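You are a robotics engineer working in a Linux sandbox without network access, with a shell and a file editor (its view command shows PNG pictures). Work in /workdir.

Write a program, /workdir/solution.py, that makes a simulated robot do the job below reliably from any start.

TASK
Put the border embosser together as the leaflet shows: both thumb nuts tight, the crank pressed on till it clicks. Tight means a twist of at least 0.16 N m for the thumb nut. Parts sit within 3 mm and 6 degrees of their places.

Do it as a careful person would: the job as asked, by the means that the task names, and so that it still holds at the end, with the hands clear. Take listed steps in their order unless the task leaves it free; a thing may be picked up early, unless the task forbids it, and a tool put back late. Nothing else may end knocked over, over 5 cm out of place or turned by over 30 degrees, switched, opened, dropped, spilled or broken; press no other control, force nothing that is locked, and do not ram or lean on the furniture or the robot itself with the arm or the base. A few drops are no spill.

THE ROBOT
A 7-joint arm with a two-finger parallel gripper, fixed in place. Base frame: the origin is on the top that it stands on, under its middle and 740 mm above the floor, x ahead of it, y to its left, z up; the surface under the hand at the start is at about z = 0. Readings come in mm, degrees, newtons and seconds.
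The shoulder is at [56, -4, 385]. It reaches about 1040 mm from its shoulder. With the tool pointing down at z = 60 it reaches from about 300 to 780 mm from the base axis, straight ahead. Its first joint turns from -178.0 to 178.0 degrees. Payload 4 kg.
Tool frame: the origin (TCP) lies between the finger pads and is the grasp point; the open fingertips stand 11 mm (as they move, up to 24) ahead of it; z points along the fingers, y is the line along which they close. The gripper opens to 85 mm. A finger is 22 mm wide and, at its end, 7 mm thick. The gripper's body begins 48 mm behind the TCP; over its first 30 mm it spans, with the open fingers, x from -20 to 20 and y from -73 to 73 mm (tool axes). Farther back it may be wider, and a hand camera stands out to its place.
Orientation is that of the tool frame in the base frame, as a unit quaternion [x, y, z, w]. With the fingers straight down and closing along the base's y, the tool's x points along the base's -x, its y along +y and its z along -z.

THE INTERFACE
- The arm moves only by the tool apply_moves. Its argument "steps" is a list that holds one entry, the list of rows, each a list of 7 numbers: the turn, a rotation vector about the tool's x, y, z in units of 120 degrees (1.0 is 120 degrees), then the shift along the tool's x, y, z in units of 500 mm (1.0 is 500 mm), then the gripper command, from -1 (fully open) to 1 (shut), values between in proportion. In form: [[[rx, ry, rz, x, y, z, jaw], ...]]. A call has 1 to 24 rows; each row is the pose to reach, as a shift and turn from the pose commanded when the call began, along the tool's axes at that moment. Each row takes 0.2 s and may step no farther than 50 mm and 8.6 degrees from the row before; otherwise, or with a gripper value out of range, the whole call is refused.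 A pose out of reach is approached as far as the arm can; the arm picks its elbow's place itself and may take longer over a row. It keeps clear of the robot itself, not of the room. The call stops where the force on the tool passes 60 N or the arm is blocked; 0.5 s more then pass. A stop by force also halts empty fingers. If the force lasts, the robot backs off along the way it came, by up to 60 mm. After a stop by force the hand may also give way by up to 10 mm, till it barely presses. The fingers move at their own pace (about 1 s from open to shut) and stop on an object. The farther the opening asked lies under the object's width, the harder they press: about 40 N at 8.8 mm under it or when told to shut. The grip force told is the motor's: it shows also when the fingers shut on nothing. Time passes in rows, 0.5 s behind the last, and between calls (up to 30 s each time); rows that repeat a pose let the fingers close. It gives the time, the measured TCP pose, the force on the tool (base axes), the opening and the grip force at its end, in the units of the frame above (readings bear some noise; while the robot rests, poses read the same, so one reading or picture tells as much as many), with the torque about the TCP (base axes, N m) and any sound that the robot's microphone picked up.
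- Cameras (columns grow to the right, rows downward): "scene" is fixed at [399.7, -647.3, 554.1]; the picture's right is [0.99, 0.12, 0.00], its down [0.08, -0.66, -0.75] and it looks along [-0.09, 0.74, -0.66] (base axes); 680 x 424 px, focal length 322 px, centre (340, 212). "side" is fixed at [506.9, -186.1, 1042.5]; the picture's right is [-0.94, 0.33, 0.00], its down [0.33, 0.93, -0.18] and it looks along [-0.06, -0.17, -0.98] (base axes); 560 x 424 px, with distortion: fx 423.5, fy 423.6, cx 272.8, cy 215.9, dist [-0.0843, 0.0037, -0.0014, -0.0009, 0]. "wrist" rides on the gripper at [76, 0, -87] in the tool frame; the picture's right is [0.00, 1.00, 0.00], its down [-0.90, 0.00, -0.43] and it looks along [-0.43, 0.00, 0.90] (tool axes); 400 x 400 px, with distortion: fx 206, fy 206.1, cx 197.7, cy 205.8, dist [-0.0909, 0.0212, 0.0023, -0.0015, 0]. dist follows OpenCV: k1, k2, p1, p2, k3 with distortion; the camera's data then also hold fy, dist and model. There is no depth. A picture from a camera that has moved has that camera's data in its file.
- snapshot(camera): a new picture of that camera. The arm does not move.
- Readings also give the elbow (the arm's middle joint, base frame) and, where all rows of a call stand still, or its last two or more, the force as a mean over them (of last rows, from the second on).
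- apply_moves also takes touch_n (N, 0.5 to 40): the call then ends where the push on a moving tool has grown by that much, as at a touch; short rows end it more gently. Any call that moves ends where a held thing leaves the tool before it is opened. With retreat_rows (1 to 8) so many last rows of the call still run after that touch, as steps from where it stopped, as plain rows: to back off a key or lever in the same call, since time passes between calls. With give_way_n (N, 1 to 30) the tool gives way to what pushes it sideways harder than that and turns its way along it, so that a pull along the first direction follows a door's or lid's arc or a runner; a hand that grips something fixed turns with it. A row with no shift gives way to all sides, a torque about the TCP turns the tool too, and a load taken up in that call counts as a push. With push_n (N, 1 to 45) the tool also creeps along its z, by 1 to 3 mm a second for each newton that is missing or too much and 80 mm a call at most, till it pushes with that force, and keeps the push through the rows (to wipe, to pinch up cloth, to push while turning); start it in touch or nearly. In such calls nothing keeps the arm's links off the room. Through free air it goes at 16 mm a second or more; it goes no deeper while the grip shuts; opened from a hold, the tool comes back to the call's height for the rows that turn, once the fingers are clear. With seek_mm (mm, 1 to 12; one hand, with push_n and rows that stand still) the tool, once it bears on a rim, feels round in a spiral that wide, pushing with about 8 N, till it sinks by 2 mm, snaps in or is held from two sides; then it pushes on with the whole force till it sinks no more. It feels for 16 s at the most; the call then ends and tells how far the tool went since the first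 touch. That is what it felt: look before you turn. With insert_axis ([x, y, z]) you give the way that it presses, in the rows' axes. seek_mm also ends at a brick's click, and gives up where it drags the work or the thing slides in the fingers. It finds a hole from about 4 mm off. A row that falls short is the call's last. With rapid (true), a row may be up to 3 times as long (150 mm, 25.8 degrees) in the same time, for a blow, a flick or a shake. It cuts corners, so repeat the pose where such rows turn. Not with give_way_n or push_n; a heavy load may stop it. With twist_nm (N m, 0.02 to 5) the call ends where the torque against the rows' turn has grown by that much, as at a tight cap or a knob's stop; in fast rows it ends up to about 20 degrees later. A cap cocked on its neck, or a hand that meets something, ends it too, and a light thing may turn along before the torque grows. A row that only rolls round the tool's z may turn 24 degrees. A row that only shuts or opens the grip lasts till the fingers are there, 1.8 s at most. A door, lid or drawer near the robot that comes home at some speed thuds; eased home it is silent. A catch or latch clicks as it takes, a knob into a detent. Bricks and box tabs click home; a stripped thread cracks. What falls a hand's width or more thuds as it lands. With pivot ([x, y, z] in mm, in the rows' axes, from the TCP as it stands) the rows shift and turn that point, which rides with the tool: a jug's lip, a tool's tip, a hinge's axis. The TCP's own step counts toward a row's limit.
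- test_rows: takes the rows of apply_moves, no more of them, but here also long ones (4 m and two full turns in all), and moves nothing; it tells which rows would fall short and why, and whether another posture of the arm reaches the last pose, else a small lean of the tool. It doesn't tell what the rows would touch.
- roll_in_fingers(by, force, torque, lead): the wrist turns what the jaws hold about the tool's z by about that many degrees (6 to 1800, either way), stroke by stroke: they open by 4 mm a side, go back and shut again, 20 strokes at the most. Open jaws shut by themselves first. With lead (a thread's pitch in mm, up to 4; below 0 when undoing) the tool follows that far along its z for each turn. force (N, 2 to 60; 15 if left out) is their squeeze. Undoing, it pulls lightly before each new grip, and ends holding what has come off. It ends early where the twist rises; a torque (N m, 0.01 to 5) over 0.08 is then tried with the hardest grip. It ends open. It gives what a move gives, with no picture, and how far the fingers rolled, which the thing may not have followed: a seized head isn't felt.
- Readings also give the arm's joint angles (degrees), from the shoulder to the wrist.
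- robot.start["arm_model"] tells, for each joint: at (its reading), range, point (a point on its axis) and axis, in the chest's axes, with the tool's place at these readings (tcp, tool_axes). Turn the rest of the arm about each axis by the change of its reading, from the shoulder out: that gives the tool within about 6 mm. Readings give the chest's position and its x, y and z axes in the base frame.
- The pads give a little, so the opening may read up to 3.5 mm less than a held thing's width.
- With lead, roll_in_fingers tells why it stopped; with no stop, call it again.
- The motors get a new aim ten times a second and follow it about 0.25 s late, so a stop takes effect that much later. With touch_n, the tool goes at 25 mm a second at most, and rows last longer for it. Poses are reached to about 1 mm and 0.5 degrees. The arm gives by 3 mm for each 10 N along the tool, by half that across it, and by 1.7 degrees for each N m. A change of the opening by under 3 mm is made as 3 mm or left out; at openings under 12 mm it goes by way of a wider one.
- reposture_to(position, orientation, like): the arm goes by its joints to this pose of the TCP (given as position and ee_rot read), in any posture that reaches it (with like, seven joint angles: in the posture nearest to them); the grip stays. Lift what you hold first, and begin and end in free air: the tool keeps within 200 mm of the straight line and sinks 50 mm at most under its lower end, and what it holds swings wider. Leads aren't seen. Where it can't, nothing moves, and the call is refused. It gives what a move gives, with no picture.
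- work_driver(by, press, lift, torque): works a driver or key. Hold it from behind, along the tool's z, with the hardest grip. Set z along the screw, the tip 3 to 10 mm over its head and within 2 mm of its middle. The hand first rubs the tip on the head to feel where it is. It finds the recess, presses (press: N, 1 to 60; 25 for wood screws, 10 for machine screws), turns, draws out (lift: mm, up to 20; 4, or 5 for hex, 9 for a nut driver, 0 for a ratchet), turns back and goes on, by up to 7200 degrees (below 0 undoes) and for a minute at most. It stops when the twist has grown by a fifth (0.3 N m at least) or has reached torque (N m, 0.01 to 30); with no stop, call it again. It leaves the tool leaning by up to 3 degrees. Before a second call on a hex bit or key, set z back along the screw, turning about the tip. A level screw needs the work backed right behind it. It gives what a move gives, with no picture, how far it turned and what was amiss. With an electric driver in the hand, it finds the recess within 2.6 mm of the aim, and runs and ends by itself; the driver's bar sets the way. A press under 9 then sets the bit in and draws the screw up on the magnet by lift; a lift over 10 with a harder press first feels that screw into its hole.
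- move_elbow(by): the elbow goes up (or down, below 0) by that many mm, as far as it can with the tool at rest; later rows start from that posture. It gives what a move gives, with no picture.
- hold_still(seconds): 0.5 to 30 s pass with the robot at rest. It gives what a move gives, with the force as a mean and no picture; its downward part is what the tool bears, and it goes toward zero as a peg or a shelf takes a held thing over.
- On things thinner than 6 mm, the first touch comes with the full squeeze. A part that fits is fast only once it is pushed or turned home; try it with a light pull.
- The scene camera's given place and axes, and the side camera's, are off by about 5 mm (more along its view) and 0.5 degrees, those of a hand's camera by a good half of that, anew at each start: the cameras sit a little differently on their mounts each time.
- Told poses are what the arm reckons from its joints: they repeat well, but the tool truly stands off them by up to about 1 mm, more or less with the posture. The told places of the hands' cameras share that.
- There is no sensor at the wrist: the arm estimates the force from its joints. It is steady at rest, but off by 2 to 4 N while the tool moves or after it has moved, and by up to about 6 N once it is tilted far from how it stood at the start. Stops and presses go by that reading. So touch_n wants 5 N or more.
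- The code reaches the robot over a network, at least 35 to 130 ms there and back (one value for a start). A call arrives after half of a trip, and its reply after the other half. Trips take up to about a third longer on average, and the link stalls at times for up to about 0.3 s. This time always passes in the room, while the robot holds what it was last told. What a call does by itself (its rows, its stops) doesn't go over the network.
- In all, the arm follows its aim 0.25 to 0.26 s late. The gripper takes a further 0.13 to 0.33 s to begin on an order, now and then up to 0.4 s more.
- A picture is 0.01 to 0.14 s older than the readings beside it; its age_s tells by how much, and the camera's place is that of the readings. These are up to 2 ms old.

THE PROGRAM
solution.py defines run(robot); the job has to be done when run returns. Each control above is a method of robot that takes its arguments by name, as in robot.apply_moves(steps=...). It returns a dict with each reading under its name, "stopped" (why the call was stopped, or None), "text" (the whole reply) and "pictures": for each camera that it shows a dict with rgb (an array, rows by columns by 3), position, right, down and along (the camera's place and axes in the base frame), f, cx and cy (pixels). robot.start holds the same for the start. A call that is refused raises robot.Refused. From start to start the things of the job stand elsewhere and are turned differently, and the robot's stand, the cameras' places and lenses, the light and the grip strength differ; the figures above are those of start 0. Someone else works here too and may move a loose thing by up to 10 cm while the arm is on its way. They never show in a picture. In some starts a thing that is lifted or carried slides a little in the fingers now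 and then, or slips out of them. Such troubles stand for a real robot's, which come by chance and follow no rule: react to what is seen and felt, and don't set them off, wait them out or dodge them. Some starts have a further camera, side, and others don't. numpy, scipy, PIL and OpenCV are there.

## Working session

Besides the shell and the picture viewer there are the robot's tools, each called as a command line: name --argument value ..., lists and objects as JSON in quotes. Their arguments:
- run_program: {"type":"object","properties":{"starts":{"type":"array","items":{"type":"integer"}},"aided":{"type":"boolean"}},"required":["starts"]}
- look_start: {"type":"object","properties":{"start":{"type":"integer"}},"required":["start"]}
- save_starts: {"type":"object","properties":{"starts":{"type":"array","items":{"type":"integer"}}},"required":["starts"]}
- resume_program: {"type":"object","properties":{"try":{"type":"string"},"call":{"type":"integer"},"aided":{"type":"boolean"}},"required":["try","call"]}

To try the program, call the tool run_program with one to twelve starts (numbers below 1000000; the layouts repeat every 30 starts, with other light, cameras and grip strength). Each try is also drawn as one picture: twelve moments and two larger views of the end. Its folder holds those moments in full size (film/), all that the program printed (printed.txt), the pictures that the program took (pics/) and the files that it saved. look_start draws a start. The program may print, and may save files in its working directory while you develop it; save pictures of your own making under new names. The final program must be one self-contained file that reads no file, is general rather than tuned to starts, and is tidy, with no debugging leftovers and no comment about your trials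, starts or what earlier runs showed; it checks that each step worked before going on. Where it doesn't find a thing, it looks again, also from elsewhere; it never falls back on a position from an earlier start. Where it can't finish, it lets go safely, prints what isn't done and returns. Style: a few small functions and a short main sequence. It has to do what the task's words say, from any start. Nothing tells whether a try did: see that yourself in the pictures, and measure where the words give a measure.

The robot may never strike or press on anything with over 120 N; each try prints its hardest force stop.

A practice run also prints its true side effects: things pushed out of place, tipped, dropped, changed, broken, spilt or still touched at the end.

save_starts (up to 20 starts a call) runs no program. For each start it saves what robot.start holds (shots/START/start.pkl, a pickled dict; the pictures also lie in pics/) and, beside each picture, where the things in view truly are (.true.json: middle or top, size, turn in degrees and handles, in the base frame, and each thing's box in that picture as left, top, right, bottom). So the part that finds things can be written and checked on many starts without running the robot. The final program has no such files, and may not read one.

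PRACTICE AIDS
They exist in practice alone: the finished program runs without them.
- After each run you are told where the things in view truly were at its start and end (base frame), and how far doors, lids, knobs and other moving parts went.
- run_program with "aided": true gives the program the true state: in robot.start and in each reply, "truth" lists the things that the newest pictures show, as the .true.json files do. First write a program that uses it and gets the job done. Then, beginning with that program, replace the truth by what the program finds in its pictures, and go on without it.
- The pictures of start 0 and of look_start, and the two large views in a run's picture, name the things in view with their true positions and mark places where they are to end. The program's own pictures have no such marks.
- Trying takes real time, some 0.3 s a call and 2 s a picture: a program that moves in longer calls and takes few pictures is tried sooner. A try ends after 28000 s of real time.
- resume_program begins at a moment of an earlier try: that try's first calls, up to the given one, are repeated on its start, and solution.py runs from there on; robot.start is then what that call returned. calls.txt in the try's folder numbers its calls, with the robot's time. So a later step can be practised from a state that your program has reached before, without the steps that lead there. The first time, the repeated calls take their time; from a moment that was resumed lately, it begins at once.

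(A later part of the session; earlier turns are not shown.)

run_program --starts '[70,73,76,77,79,83,74,71,72,62,80,68]' --aided true

```text
start 70: the program ran to its end; ended at 938 s after 708 calls; force stops 0; side effects: none; picture: runs/026_start70/film.png
truly, at the start (base frame, mm): bronze bush middle [289.0, 306.0, 16.0], turned 169.0 degrees; bronze bush middle [363.0, 375.0, 16.0], turned -82.0 degrees; bronze bush middle [577.0, 274.0, 16.0], turned 95.0 degrees; bronze bush middle [471.0, 465.0, 8.0], turned -172.0 degrees; brass pattern roller middle [287.0, 184.0, 51.0], turned -119.0 degrees; rubber roller middle [570.0, 146.0, 42.0], turned -45.0 degrees; strip guide middle [680.0, 190.0, 34.0], turned 160.0 degrees; spacer sleeve middle [675.0, 270.0, 31.0], turned 180.0 degrees; strip guide middle [170.0, 190.0, 34.0], turned -160.0 degrees; spacer sleeve middle [175.0, 270.0, 31.0], turned 180.0 degrees; bridge plate middle [425.0, 332.0, 22.0], turned 180.0 degrees; thumb nut middle [744.0, 240.0, 15.0], turned 164.0 degrees; thumb nut middle [339.0, 426.0, 15.0], turned 90.0 degrees; hand crank middle [559.0, 434.0, 16.0], turned 33.0 degrees; border embosser leaflet middle [417.0, -21.0, 133.0], turned 172.0 degrees
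truly, at the end (base frame, mm): bronze bush middle [410.0, 230.0, 25.0], turned 138.0 degrees; bronze bush middle [477.0, 448.0, 11.0], turned 83.0 degrees; bronze bush middle [441.0, 230.0, 25.0], turned 95.0 degrees; bronze bush middle [265.0, 391.0, 16.0], turned 122.0 degrees; brass pattern roller middle [410.0, 230.0, 60.0], turned -150.0 degrees; rubber roller middle [440.0, 230.0, 51.0], turned -30.0 degrees; strip guide middle [425.0, 201.0, 42.0], turned -180.0 degrees; spacer sleeve middle [364.0, 230.0, 47.0], turned 180.0 degrees; strip guide middle [425.0, 259.0, 42.0], turned 0.0 degrees; spacer sleeve middle [487.0, 230.0, 47.0], turned 150.0 degrees; bridge plate middle [425.0, 231.0, 75.0], turned -180.0 degrees; thumb nut middle [744.0, 240.0, 15.0], turned 164.0 degrees; thumb nut middle [339.0, 426.0, 15.0], turned 90.0 degrees; hand crank middle [559.0, 435.0, 16.0], turned 33.0 degrees; embosser base middle [425.0, 230.0, 50.0], turned 180.0 degrees; border embosser board middle [425.0, 280.0, 13.0], turned -180.0 degrees
The embosser is not finished: the bush is not in its place: there is no way to take the bush

start 73: the program ran to its end; ended at 1801 s after 1095 calls; force stops 0; side effects: none; picture: runs/026_start73/film.png
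truly, at the start (base frame, mm): bronze bush middle [431.0, 377.0, 16.0], turned 46.0 degrees; bronze bush middle [236.0, 366.0, 16.0], turned -14.0 degrees; bronze bush middle [463.0, 446.0, 11.0], turned -179.0 degrees; bronze bush middle [108.0, 317.0, 16.0], turned 127.0 degrees; brass pattern roller middle [481.0, 144.0, 51.0], turned -130.0 degrees; rubber roller middle [274.0, 161.0, 42.0], turned -33.0 degrees; strip guide middle [680.0, 190.0, 34.0], turned 160.0 degrees; spacer sleeve middle [675.0, 270.0, 31.0], turned 180.0 degrees; strip guide middle [170.0, 190.0, 34.0], turned -160.0 degrees; spacer sleeve middle [175.0, 270.0, 31.0], turned -180.0 degrees; bridge plate middle [425.0, 332.0, 22.0], turned -180.0 degrees; thumb nut middle [643.0, 404.0, 15.0], turned -10.0 degrees; thumb nut middle [300.0, 408.0, 15.0], turned -29.0 degrees; hand crank middle [185.0, 431.0, 13.0], turned -43.0 degrees; embosser base middle [425.0, 230.0, 50.0], turned -180.0 degrees; border embosser leaflet middle [367.0, -12.0, 133.0], turned 176.0 degrees
truly, at the end (base frame, mm): bronze bush middle [410.0, 230.0, 25.0], turned -56.0 degrees; bronze bush middle [441.0, 229.0, 25.0], turned -83.0 degrees; bronze bush middle [441.0, 230.0, 79.0], turned -1.0 degrees; bronze bush middle [410.0, 230.0, 79.0], turned 78.0 degrees; brass pattern roller middle [410.0, 230.0, 60.0], turned -131.0 degrees; rubber roller middle [441.0, 229.0, 51.0], turned -35.0 degrees; strip guide middle [425.0, 200.0, 42.0], turned 179.0 degrees; spacer sleeve middle [487.0, 229.0, 47.0], turned 179.0 degrees; strip guide middle [425.0, 258.0, 42.0], turned -1.0 degrees; spacer sleeve middle [363.0, 231.0, 47.0], turned 164.0 degrees; bridge plate middle [425.0, 230.0, 74.0], turned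 179.0 degrees; thumb nut middle [363.0, 230.0, 85.0], turned -135.0 degrees; thumb nut middle [487.0, 229.0, 85.0], turned 167.0 degrees; hand crank middle [269.0, 393.0, 17.0], turned -150.0 degrees; embosser base middle [425.0, 230.0, 50.0], turned 179.0 degrees; border embosser board middle [425.0, 280.0, 13.0], turned -180.0 degrees
The embosser is not finished: the hand crank is not in its place: it does not sit right

start 76: the program ran to its end; ended at 1530 s after 839 calls; force stops 0; side effects: none; picture: runs/026_start76/film.png
truly, at the start (base frame, mm): bronze bush middle [698.0, -36.0, 16.0], turned 0.0 degrees; bronze bush middle [612.0, 84.0, 16.0], turned 150.0 degrees; bronze bush middle [793.0, -80.0, 16.0], turned -150.0 degrees; bronze bush middle [548.0, 216.0, 10.0], turned 139.0 degrees; brass pattern roller middle [473.0, -124.0, 51.0], turned 141.0 degrees; rubber roller middle [367.0, -15.0, 42.0], turned -154.0 degrees; strip guide middle [615.0, -205.0, 34.0], turned 115.0 degrees; spacer sleeve middle [668.0, -145.0, 31.0], turned 135.0 degrees; strip guide middle [254.0, 156.0, 34.0], turned 155.0 degrees; spacer sleeve middle [315.0, 209.0, 31.0], turned 135.0 degrees; bridge plate middle [535.0, 76.0, 22.0], turned 135.0 degrees; thumb nut middle [623.0, -282.0, 15.0], turned -91.0 degrees; thumb nut middle [234.0, 261.0, 15.0], turned 62.0 degrees; hand crank middle [632.0, -68.0, 17.0], turned 138.0 degrees; border embosser leaflet middle [298.0, -199.0, 133.0], turned 125.0 degrees; embosser base middle [463.0, 4.0, 50.0], turned 135.0 degrees
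truly, at the end (base frame, mm): bronze bush middle [474.0, -7.0, 25.0], turned 1.0 degrees; bronze bush middle [453.0, 14.0, 25.0], turned 121.0 degrees; bronze bush middle [475.0, -7.0, 79.0], turned -150.0 degrees; bronze bush middle [453.0, 14.0, 79.0], turned -15.0 degrees; brass pattern roller middle [453.0, 14.0, 60.0], turned 126.0 degrees; rubber roller middle [475.0, -7.0, 51.0], turned -155.0 degrees; strip guide middle [443.0, -17.0, 42.0], turned 135.0 degrees; spacer sleeve middle [507.0, -40.0, 47.0], turned 150.0 degrees; strip guide middle [484.0, 24.0, 42.0], turned 135.0 degrees; spacer sleeve middle [419.0, 48.0, 47.0], turned 90.0 degrees; bridge plate middle [464.0, 4.0, 74.0], turned 135.0 degrees; thumb nut middle [420.0, 48.0, 85.0], turned 168.0 degrees; thumb nut middle [507.0, -40.0, 85.0], turned -130.0 degrees; hand crank middle [477.0, 227.0, 17.0], turned 176.0 degrees; embosser base middle [463.0, 4.0, 50.0], turned 135.0 degrees; border embosser board middle [499.0, 39.0, 13.0], turned 135.0 degrees
The embosser is not finished: the hand crank is not in its place: it does not sit right

start 77: the program ran to its end; ended at 1795 s after 1068 calls; force stops 0; side effects: none; picture: runs/026_start77/film.png
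truly, at the start (base frame, mm): bronze bush middle [740.0, 422.0, 16.0], turned -130.0 degrees; bronze bush middle [358.0, 491.0, 10.0], turned -167.0 degrees; bronze bush middle [694.0, 398.0, 16.0], turned 91.0 degrees; bronze bush middle [316.0, 297.0, 16.0], turned -158.0 degrees; brass pattern roller middle [601.0, 184.0, 51.0], turned 60.0 degrees; rubber roller middle [430.0, 200.0, 42.0], turned 124.0 degrees; strip guide middle [680.0, 240.0, 34.0], turned 160.0 degrees; spacer sleeve middle [675.0, 320.0, 31.0], turned 180.0 degrees; strip guide middle [170.0, 240.0, 34.0], turned -160.0 degrees; spacer sleeve middle [175.0, 320.0, 31.0], turned 180.0 degrees; bridge plate middle [425.0, 382.0, 22.0], turned 180.0 degrees; thumb nut middle [710.0, 487.0, 11.0], turned 149.0 degrees; thumb nut middle [269.0, 314.0, 15.0], turned -160.0 degrees; hand crank middle [597.0, 437.0, 17.0], turned 176.0 degrees; border embosser leaflet middle [507.0, 30.0, 133.0], turned -175.0 degrees; embosser base middle [425.0, 280.0, 50.0], turned 180.0 degrees
truly, at the end (base frame, mm): bronze bush middle [441.0, 280.0, 79.0], turned -140.0 degrees; bronze bush middle [410.0, 280.0, 25.0], turned -124.0 degrees; bronze bush middle [410.0, 280.0, 79.0], turned -35.0 degrees; bronze bush middle [440.0, 280.0, 25.0], turned -158.0 degrees; brass pattern roller middle [410.0, 280.0, 60.0], turned 60.0 degrees; rubber roller middle [440.0, 280.0, 51.0], turned 124.0 degrees; strip guide middle [424.0, 250.0, 42.0], turned 180.0 degrees; spacer sleeve middle [486.0, 280.0, 47.0], turned 180.0 degrees; strip guide middle [424.0, 309.0, 42.0], turned -179.0 degrees; spacer sleeve middle [362.0, 280.0, 47.0], turned 154.0 degrees; bridge plate middle [425.0, 280.0, 74.0], turned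 -180.0 degrees; thumb nut middle [363.0, 279.0, 85.0], turned 78.0 degrees; thumb nut middle [487.0, 280.0, 85.0], turned 38.0 degrees; hand crank middle [308.0, 412.0, 17.0], turned -153.0 degrees; embosser base middle [425.0, 280.0, 50.0], turned -180.0 degrees; border embosser board middle [425.0, 330.0, 13.0], turned 180.0 degrees
The embosser is not finished: the hand crank is not in its place: it does not sit right

start 79: the program ran to its end; ended at 1948 s after 1109 calls; force stops 0; side effects: none; picture: runs/026_start79/film.png
truly, at the start (base frame, mm): bronze bush middle [229.0, -238.0, 16.0], turned -89.0 degrees; bronze bush middle [684.0, 110.0, 16.0], turned 114.0 degrees; bronze bush middle [598.0, -94.0, 16.0], turned 68.0 degrees; bronze bush middle [534.0, 38.0, 16.0], turned -11.0 degrees; brass pattern roller middle [240.0, -102.0, 51.0], turned -37.0 degrees; rubber roller middle [430.0, 82.0, 42.0], turned -62.0 degrees; strip guide middle [219.0, -191.0, 34.0], turned 25.0 degrees; spacer sleeve middle [279.0, -244.0, 31.0], turned 45.0 degrees; strip guide middle [580.0, 170.0, 34.0], turned 65.0 degrees; spacer sleeve middle [633.0, 110.0, 31.0], turned 45.0 degrees; bridge plate middle [500.0, -111.0, 22.0], turned 45.0 degrees; thumb nut middle [397.0, -219.0, 15.0], turned -62.0 degrees; thumb nut middle [771.0, 13.0, 12.0], turned 164.0 degrees; hand crank middle [410.0, -341.0, 13.0], turned -122.0 degrees; border embosser board middle [463.0, -74.0, 13.0], turned 45.0 degrees; embosser base middle [428.0, -39.0, 50.0], turned 45.0 degrees
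truly, at the end (base frame, mm): bronze bush middle [439.0, -28.0, 79.0], turned -23.0 degrees; bronze bush middle [418.0, -49.0, 79.0], turned 97.0 degrees; bronze bush middle [439.0, -28.0, 25.0], turned -173.0 degrees; bronze bush middle [417.0, -49.0, 25.0], turned 9.0 degrees; brass pattern roller middle [439.0, -28.0, 60.0], turned 22.0 degrees; rubber roller middle [418.0, -49.0, 51.0], turned -78.0 degrees; strip guide middle [407.0, -19.0, 42.0], turned 45.0 degrees; spacer sleeve middle [384.0, -83.0, 47.0], turned 90.0 degrees; strip guide middle [448.0, -60.0, 42.0], turned 45.0 degrees; spacer sleeve middle [471.0, 5.0, 47.0], turned 29.0 degrees; bridge plate middle [428.0, -39.0, 74.0], turned 45.0 degrees; thumb nut middle [384.0, -82.0, 85.0], turned -172.0 degrees; thumb nut middle [472.0, 5.0, 85.0], turned 52.0 degrees; hand crank middle [374.0, -337.0, 17.0], turned 100.0 degrees; embosser base middle [428.0, -39.0, 50.0], turned 45.0 degrees; border embosser board middle [463.0, -74.0, 13.0], turned 45.0 degrees
The embosser is not finished: the hand crank is not in its place: it does not sit right

start 83: the program ran to its end; ended at 1511 s after 844 calls; force stops 0; side effects: none; picture: runs/026_start83/film.png
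truly, at the start (base frame, mm): bronze bush middle [769.0, -121.0, 16.0], turned -135.0 degrees; bronze bush middle [421.0, 269.0, 16.0], turned -60.0 degrees; bronze bush middle [671.0, 90.0, 10.0], turned 153.0 degrees; bronze bush middle [547.0, 194.0, 16.0], turned 118.0 degrees; brass pattern roller middle [520.0, -162.0, 51.0], turned 111.0 degrees; rubber roller middle [272.0, 76.0, 42.0], turned 176.0 degrees; strip guide middle [615.0, -205.0, 34.0], turned 115.0 degrees; spacer sleeve middle [668.0, -145.0, 31.0], turned 135.0 degrees; strip guide middle [254.0, 156.0, 34.0], turned 155.0 degrees; spacer sleeve middle [315.0, 209.0, 31.0], turned 135.0 degrees; bridge plate middle [535.0, 76.0, 22.0], turned 135.0 degrees; thumb nut middle [656.0, -191.0, 15.0], turned 25.0 degrees; thumb nut middle [237.0, 219.0, 15.0], turned -134.0 degrees; hand crank middle [466.0, 257.0, 17.0], turned -141.0 degrees; border embosser leaflet middle [331.0, -242.0, 133.0], turned 126.0 degrees; embosser base middle [463.0, 4.0, 50.0], turned 135.0 degrees
truly, at the end (base frame, mm): bronze bush middle [453.0, 14.0, 25.0], turned -150.0 degrees; bronze bush middle [474.0, -7.0, 79.0], turned -45.0 degrees; bronze bush middle [453.0, 15.0, 79.0], turned -153.0 degrees; bronze bush middle [474.0, -7.0, 25.0], turned 103.0 degrees; brass pattern roller middle [453.0, 14.0, 60.0], turned 95.0 degrees; rubber roller middle [474.0, -7.0, 51.0], turned 161.0 degrees; strip guide middle [443.0, -17.0, 42.0], turned 135.0 degrees; spacer sleeve middle [419.0, 47.0, 47.0], turned 150.0 degrees; strip guide middle [484.0, 25.0, 42.0], turned 135.0 degrees; spacer sleeve middle [507.0, -40.0, 47.0], turned 89.0 degrees; bridge plate middle [464.0, 4.0, 74.0], turned 135.0 degrees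; thumb nut middle [507.0, -40.0, 85.0], turned -91.0 degrees; thumb nut middle [419.0, 48.0, 85.0], turned 65.0 degrees; hand crank middle [477.0, 226.0, 17.0], turned 176.0 degrees; embosser base middle [463.0, 4.0, 50.0], turned 135.0 degrees; border embosser board middle [499.0, 39.0, 13.0], turned 135.0 degrees
The embosser is not finished: the hand crank is not in its place: it does not sit right

start 74: the program ran to its end; ended at 1610 s after 919 calls; force stops 0; side effects: none; picture: runs/026_start74/film.png
truly, at the start (base frame, mm): bronze bush middle [182.0, -303.0, 16.0], turned -148.0 degrees; bronze bush middle [322.0, -238.0, 16.0], turned 35.0 degrees; bronze bush middle [291.0, -438.0, 9.0], turned 26.0 degrees; bronze bush middle [609.0, -280.0, 16.0], turned 70.0 degrees; brass pattern roller middle [238.0, -137.0, 51.0], turned 115.0 degrees; rubber roller middle [648.0, -154.0, 42.0], turned -61.0 degrees; strip guide middle [220.0, -190.0, 34.0], turned -20.0 degrees; spacer sleeve middle [225.0, -270.0, 31.0], turned 0.0 degrees; strip guide middle [730.0, -190.0, 34.0], turned 20.0 degrees; spacer sleeve middle [725.0, -270.0, 31.0], turned 0.0 degrees; bridge plate middle [475.0, -332.0, 22.0], turned 0.0 degrees; thumb nut middle [167.0, -167.0, 15.0], turned 165.0 degrees; thumb nut middle [726.0, -314.0, 15.0], turned 115.0 degrees; hand crank middle [437.0, -395.0, 17.0], turned 36.0 degrees; border embosser leaflet middle [592.0, -4.0, 133.0], turned 2.0 degrees; embosser base middle [475.0, -230.0, 50.0], turned 0.0 degrees
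truly, at the end (base frame, mm): bronze bush middle [460.0, -231.0, 79.0], turned -100.0 degrees; bronze bush middle [459.0, -231.0, 25.0], turned 48.0 degrees; bronze bush middle [490.0, -231.0, 25.0], turned 55.0 degrees; bronze bush middle [490.0, -231.0, 79.0], turned 68.0 degrees; brass pattern roller middle [490.0, -232.0, 60.0], turned 143.0 degrees; rubber roller middle [460.0, -231.0, 51.0], turned -77.0 degrees; strip guide middle [475.0, -202.0, 42.0], turned 179.0 degrees; spacer sleeve middle [537.0, -232.0, 47.0], turned 29.0 degrees; strip guide middle [475.0, -260.0, 42.0], turned -1.0 degrees; spacer sleeve middle [413.0, -230.0, 47.0], turned -17.0 degrees; bridge plate middle [475.0, -231.0, 74.0], turned -1.0 degrees; thumb nut middle [537.0, -232.0, 85.0], turned 18.0 degrees; thumb nut middle [413.0, -230.0, 85.0], turned -13.0 degrees; hand crank middle [354.0, -319.0, 17.0], turned -38.0 degrees; embosser base middle [475.0, -231.0, 50.0], turned -1.0 degrees; border embosser board middle [475.0, -280.0, 13.0], turned 0.0 degrees
The embosser is not finished: the hand crank is not in its place: the arm was stopped on its way

start 71: the program ran to its end; ended at 62 s after 50 calls; force stops 0; side effects: none; picture: runs/026_start71/film.png
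truly, at the start (base frame, mm): bronze bush middle [504.0, 461.0, 16.0], turned -58.0 degrees; bronze bush middle [175.0, 433.0, 16.0], turned 89.0 degrees; bronze bush middle [539.0, 286.0, 16.0], turned -21.0 degrees; bronze bush middle [456.0, 451.0, 16.0], turned 8.0 degrees; brass pattern roller middle [669.0, 246.0, 23.0], turned -81.0 degrees; rubber roller middle [339.0, 198.0, 42.0], turned -164.0 degrees; strip guide middle [822.0, 142.0, 10.0], turned -165.0 degrees; spacer sleeve middle [675.0, 320.0, 31.0], turned 180.0 degrees; strip guide middle [170.0, 240.0, 34.0], turned -160.0 degrees; spacer sleeve middle [175.0, 320.0, 31.0], turned 180.0 degrees; bridge plate middle [425.0, 382.0, 22.0], turned 180.0 degrees; thumb nut middle [288.0, 441.0, 15.0], turned -59.0 degrees; thumb nut middle [136.0, 331.0, 15.0], turned 88.0 degrees; hand crank middle [748.0, 359.0, 17.0], turned 122.0 degrees; border embosser leaflet middle [405.0, 18.0, 133.0], turned -177.0 degrees; embosser base middle [425.0, 280.0, 50.0], turned 180.0 degrees
truly, at the end (base frame, mm): bronze bush middle [504.0, 461.0, 16.0], turned -58.0 degrees; bronze bush middle [175.0, 433.0, 16.0], turned 89.0 degrees; bronze bush middle [539.0, 286.0, 16.0], turned -21.0 degrees; bronze bush middle [456.0, 451.0, 16.0], turned 8.0 degrees; brass pattern roller middle [669.0, 246.0, 23.0], turned -81.0 degrees; rubber roller middle [339.0, 198.0, 42.0], turned -164.0 degrees; strip guide middle [822.0, 142.0, 10.0], turned -165.0 degrees; spacer sleeve middle [675.0, 320.0, 31.0], turned 180.0 degrees; strip guide middle [170.0, 240.0, 34.0], turned -160.0 degrees; spacer sleeve middle [175.0, 320.0, 31.0], turned 180.0 degrees; bridge plate middle [425.0, 382.0, 22.0], turned 180.0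 degrees; thumb nut middle [288.0, 441.0, 15.0], turned -59.0 degrees; thumb nut middle [136.0, 331.0, 15.0], turned 88.0 degrees; hand crank middle [748.0, 359.0, 17.0], turned 122.0 degrees; embosser base middle [425.0, 280.0, 50.0], turned 180.0 degrees; border embosser board middle [425.0, 330.0, 13.0], turned 180.0 degrees
The embosser is not finished: a place is out of reach

start 72: the program ran to its end; ended at 1618 s after 874 calls; force stops 0; side effects: none; picture: runs/026_start72/film.png
truly, at the start (base frame, mm): bronze bush middle [557.0, 278.0, 16.0], turned 92.0 degrees; bronze bush middle [205.0, 363.0, 16.0], turned -73.0 degrees; bronze bush middle [735.0, 279.0, 16.0], turned 3.0 degrees; bronze bush middle [95.0, 301.0, 16.0], turned -51.0 degrees; brass pattern roller middle [542.0, 127.0, 22.0], turned -17.0 degrees; rubber roller middle [286.0, 189.0, 42.0], turned 162.0 degrees; strip guide middle [680.0, 240.0, 34.0], turned 160.0 degrees; spacer sleeve middle [675.0, 320.0, 31.0], turned -180.0 degrees; strip guide middle [170.0, 240.0, 34.0], turned -160.0 degrees; spacer sleeve middle [175.0, 320.0, 31.0], turned -180.0 degrees; bridge plate middle [425.0, 382.0, 22.0], turned -180.0 degrees; thumb nut middle [334.0, 462.0, 15.0], turned -11.0 degrees; thumb nut middle [546.0, 366.0, 15.0], turned 167.0 degrees; hand crank middle [647.0, 415.0, 17.0], turned -32.0 degrees; border embosser leaflet middle [353.0, 21.0, 133.0], turned 175.0 degrees; embosser base middle [425.0, 280.0, 50.0], turned -180.0 degrees
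truly, at the end (base frame, mm): bronze bush middle [440.0, 281.0, 79.0], turned 108.0 degrees; bronze bush middle [410.0, 280.0, 25.0], turned -117.0 degrees; bronze bush middle [410.0, 280.0, 79.0], turned -11.0 degrees; bronze bush middle [440.0, 280.0, 25.0], turned -111.0 degrees; brass pattern roller middle [410.0, 280.0, 60.0], turned -53.0 degrees; rubber roller middle [440.0, 280.0, 51.0], turned 146.0 degrees; strip guide middle [425.0, 309.0, 42.0], turned 180.0 degrees; spacer sleeve middle [487.0, 280.0, 47.0], turned -180.0 degrees; strip guide middle [425.0, 251.0, 42.0], turned -180.0 degrees; spacer sleeve middle [362.0, 280.0, 47.0], turned 150.0 degrees; bridge plate middle [425.0, 281.0, 74.0], turned -180.0 degrees; thumb nut middle [487.0, 280.0, 85.0], turned -168.0 degrees; thumb nut middle [363.0, 280.0, 85.0], turned 50.0 degrees; hand crank middle [228.0, 445.0, 17.0], turned -144.0 degrees; embosser base middle [425.0, 280.0, 50.0], turned -180.0 degrees; border embosser board middle [425.0, 330.0, 13.0], turned 180.0 degrees
The embosser is not finished: the hand crank is not in its place: it does not sit right

start 62: the program ran to its end; ended at 1527 s after 837 calls; force stops 0; side effects: none; picture: runs/026_start62/film.png
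truly, at the start (base frame, mm): bronze bush middle [267.0, 369.0, 16.0], turned -68.0 degrees; bronze bush middle [307.0, 385.0, 16.0], turned 100.0 degrees; bronze bush middle [544.0, 332.0, 16.0], turned -166.0 degrees; bronze bush middle [393.0, 372.0, 16.0], turned -93.0 degrees; brass pattern roller middle [660.0, 72.0, 43.0], turned -59.0 degrees; rubber roller middle [452.0, 145.0, 42.0], turned 77.0 degrees; strip guide middle [680.0, 190.0, 34.0], turned 160.0 degrees; spacer sleeve middle [675.0, 270.0, 31.0], turned 180.0 degrees; strip guide middle [170.0, 190.0, 34.0], turned -160.0 degrees; spacer sleeve middle [175.0, 270.0, 31.0], turned 180.0 degrees; bridge plate middle [425.0, 332.0, 22.0], turned 180.0 degrees; thumb nut middle [741.0, 141.0, 15.0], turned -52.0 degrees; thumb nut middle [311.0, 241.0, 15.0], turned -127.0 degrees; hand crank middle [542.0, 438.0, 13.0], turned -75.0 degrees; border embosser leaflet middle [373.0, -44.0, 133.0], turned 180.0 degrees; embosser base middle [425.0, 230.0, 50.0], turned 180.0 degrees
truly, at the end (base frame, mm): bronze bush middle [410.0, 230.0, 25.0], turned -98.0 degrees; bronze bush middle [440.0, 231.0, 79.0], turned 70.0 degrees; bronze bush middle [440.0, 230.0, 25.0], turned -166.0 degrees; bronze bush middle [410.0, 231.0, 79.0], turned -108.0 degrees; brass pattern roller middle [410.0, 231.0, 60.0], turned -60.0 degrees; rubber roller middle [440.0, 230.0, 51.0], turned 92.0 degrees; strip guide middle [425.0, 201.0, 42.0], turned -180.0 degrees; spacer sleeve middle [487.0, 230.0, 47.0], turned 180.0 degrees; strip guide middle [425.0, 259.0, 42.0], turned 0.0 degrees; spacer sleeve middle [363.0, 230.0, 47.0], turned 149.0 degrees; bridge plate middle [425.0, 231.0, 74.0], turned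 180.0 degrees; thumb nut middle [487.0, 230.0, 85.0], turned -166.0 degrees; thumb nut middle [363.0, 230.0, 85.0], turned 112.0 degrees; hand crank middle [278.0, 392.0, 17.0], turned -151.0 degrees; embosser base middle [425.0, 230.0, 50.0], turned 180.0 degrees; border embosser board middle [425.0, 280.0, 13.0], turned 180.0 degrees
The embosser is not finished: the hand crank is not in its place: it does not sit right

start 80: the program ran to its end; ended at 722 s after 592 calls; force stops 0; side effects: none; picture: runs/026_start80/film.png
truly, at the start (base frame, mm): bronze bush middle [639.0, 428.0, 16.0], turned -123.0 degrees; bronze bush middle [532.0, 329.0, 16.0], turned 76.0 degrees; bronze bush middle [465.0, 397.0, 16.0], turned 109.0 degrees; bronze bush middle [406.0, 375.0, 17.0], turned 106.0 degrees; brass pattern roller middle [686.0, 88.0, 43.0], turned 134.0 degrees; rubber roller middle [396.0, 140.0, 42.0], turned -18.0 degrees; strip guide middle [680.0, 190.0, 34.0], turned 160.0 degrees; spacer sleeve middle [675.0, 270.0, 31.0], turned 180.0 degrees; strip guide middle [170.0, 190.0, 34.0], turned -160.0 degrees; spacer sleeve middle [175.0, 270.0, 31.0], turned 180.0 degrees; bridge plate middle [425.0, 332.0, 22.0], turned 180.0 degrees; thumb nut middle [761.0, 293.0, 15.0], turned -52.0 degrees; thumb nut middle [246.0, 408.0, 15.0], turned -52.0 degrees; hand crank middle [160.0, 350.0, 17.0], turned -37.0 degrees
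truly, at the end (base frame, mm): bronze bush middle [639.0, 428.0, 16.0], turned -123.0 degrees; bronze bush middle [440.0, 230.0, 25.0], turned 76.0 degrees; bronze bush middle [410.0, 230.0, 25.0], turned 94.0 degrees; bronze bush middle [416.0, 363.0, 19.0], turned 26.0 degrees; brass pattern roller middle [410.0, 230.0, 60.0], turned 134.0 degrees; rubber roller middle [440.0, 230.0, 51.0], turned -4.0 degrees; strip guide middle [425.0, 259.0, 42.0], turned -179.0 degrees; spacer sleeve middle [487.0, 231.0, 47.0], turned -180.0 degrees; strip guide middle [425.0, 201.0, 42.0], turned 0.0 degrees; spacer sleeve middle [362.0, 230.0, 47.0], turned 150.0 degrees; bridge plate middle [425.0, 332.0, 22.0], turned -180.0 degrees; thumb nut middle [761.0, 293.0, 15.0], turned -52.0 degrees; thumb nut middle [253.0, 351.0, 15.0], turned -53.0 degrees; hand crank middle [160.0, 350.0, 17.0], turned -37.0 degrees; embosser base middle [425.0, 230.0, 50.0], turned -180.0 degrees; border embosser board middle [425.0, 280.0, 13.0], turned -180.0 degrees
The embosser is not finished: the bridge plate is not in its place: there is no way to take the bridge plate

start 68: the program ran to its end; ended at 936 s after 663 calls; force stops 0; side effects: none; picture: runs/026_start68/film.png
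truly, at the start (base frame, mm): bronze bush middle [719.0, 320.0, 16.0], turned -16.0 degrees; bronze bush middle [523.0, 408.0, 16.0], turned 65.0 degrees; bronze bush middle [654.0, 466.0, 8.0], turned -23.0 degrees; bronze bush middle [159.0, 419.0, 16.0], turned 157.0 degrees; brass pattern roller middle [543.0, 146.0, 51.0], turned -103.0 degrees; rubber roller middle [302.0, 135.0, 42.0], turned 111.0 degrees; strip guide middle [680.0, 190.0, 34.0], turned 160.0 degrees; spacer sleeve middle [675.0, 270.0, 31.0], turned 180.0 degrees; strip guide middle [170.0, 190.0, 34.0], turned -160.0 degrees; spacer sleeve middle [175.0, 270.0, 31.0], turned 180.0 degrees; bridge plate middle [425.0, 332.0, 22.0], turned 180.0 degrees; thumb nut middle [738.0, 254.0, 15.0], turned -173.0 degrees; thumb nut middle [110.0, 306.0, 15.0], turned 72.0 degrees; hand crank middle [656.0, 371.0, 17.0], turned 67.0 degrees; border embosser leaflet middle [429.0, -42.0, 133.0], turned -177.0 degrees; embosser base middle [425.0, 230.0, 50.0], turned 180.0 degrees
truly, at the end (base frame, mm): bronze bush middle [410.0, 230.0, 25.0], turned -36.0 degrees; bronze bush middle [441.0, 230.0, 79.0], turned 50.0 degrees; bronze bush middle [283.0, 359.0, 16.0], turned -130.0 degrees; bronze bush middle [441.0, 230.0, 25.0], turned 112.0 degrees; brass pattern roller middle [410.0, 230.0, 60.0], turned -104.0 degrees; rubber roller middle [441.0, 230.0, 51.0], turned 40.0 degrees; strip guide middle [425.0, 201.0, 42.0], turned 180.0 degrees; spacer sleeve middle [363.0, 230.0, 47.0], turned 180.0 degrees; strip guide middle [425.0, 259.0, 42.0], turned 0.0 degrees; spacer sleeve middle [487.0, 231.0, 47.0], turned 150.0 degrees; bridge plate middle [425.0, 230.0, 75.0], turned -180.0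 degrees; thumb nut middle [738.0, 254.0, 15.0], turned -173.0 degrees; thumb nut middle [110.0, 306.0, 15.0], turned 72.0 degrees; hand crank middle [656.0, 371.0, 17.0], turned 67.0 degrees; embosser base middle [425.0, 230.0, 50.0], turned 180.0 degrees; border embosser board middle [425.0, 280.0, 13.0], turned -180.0 degrees
The embosser is not finished: it found no way there; nothing moved
```

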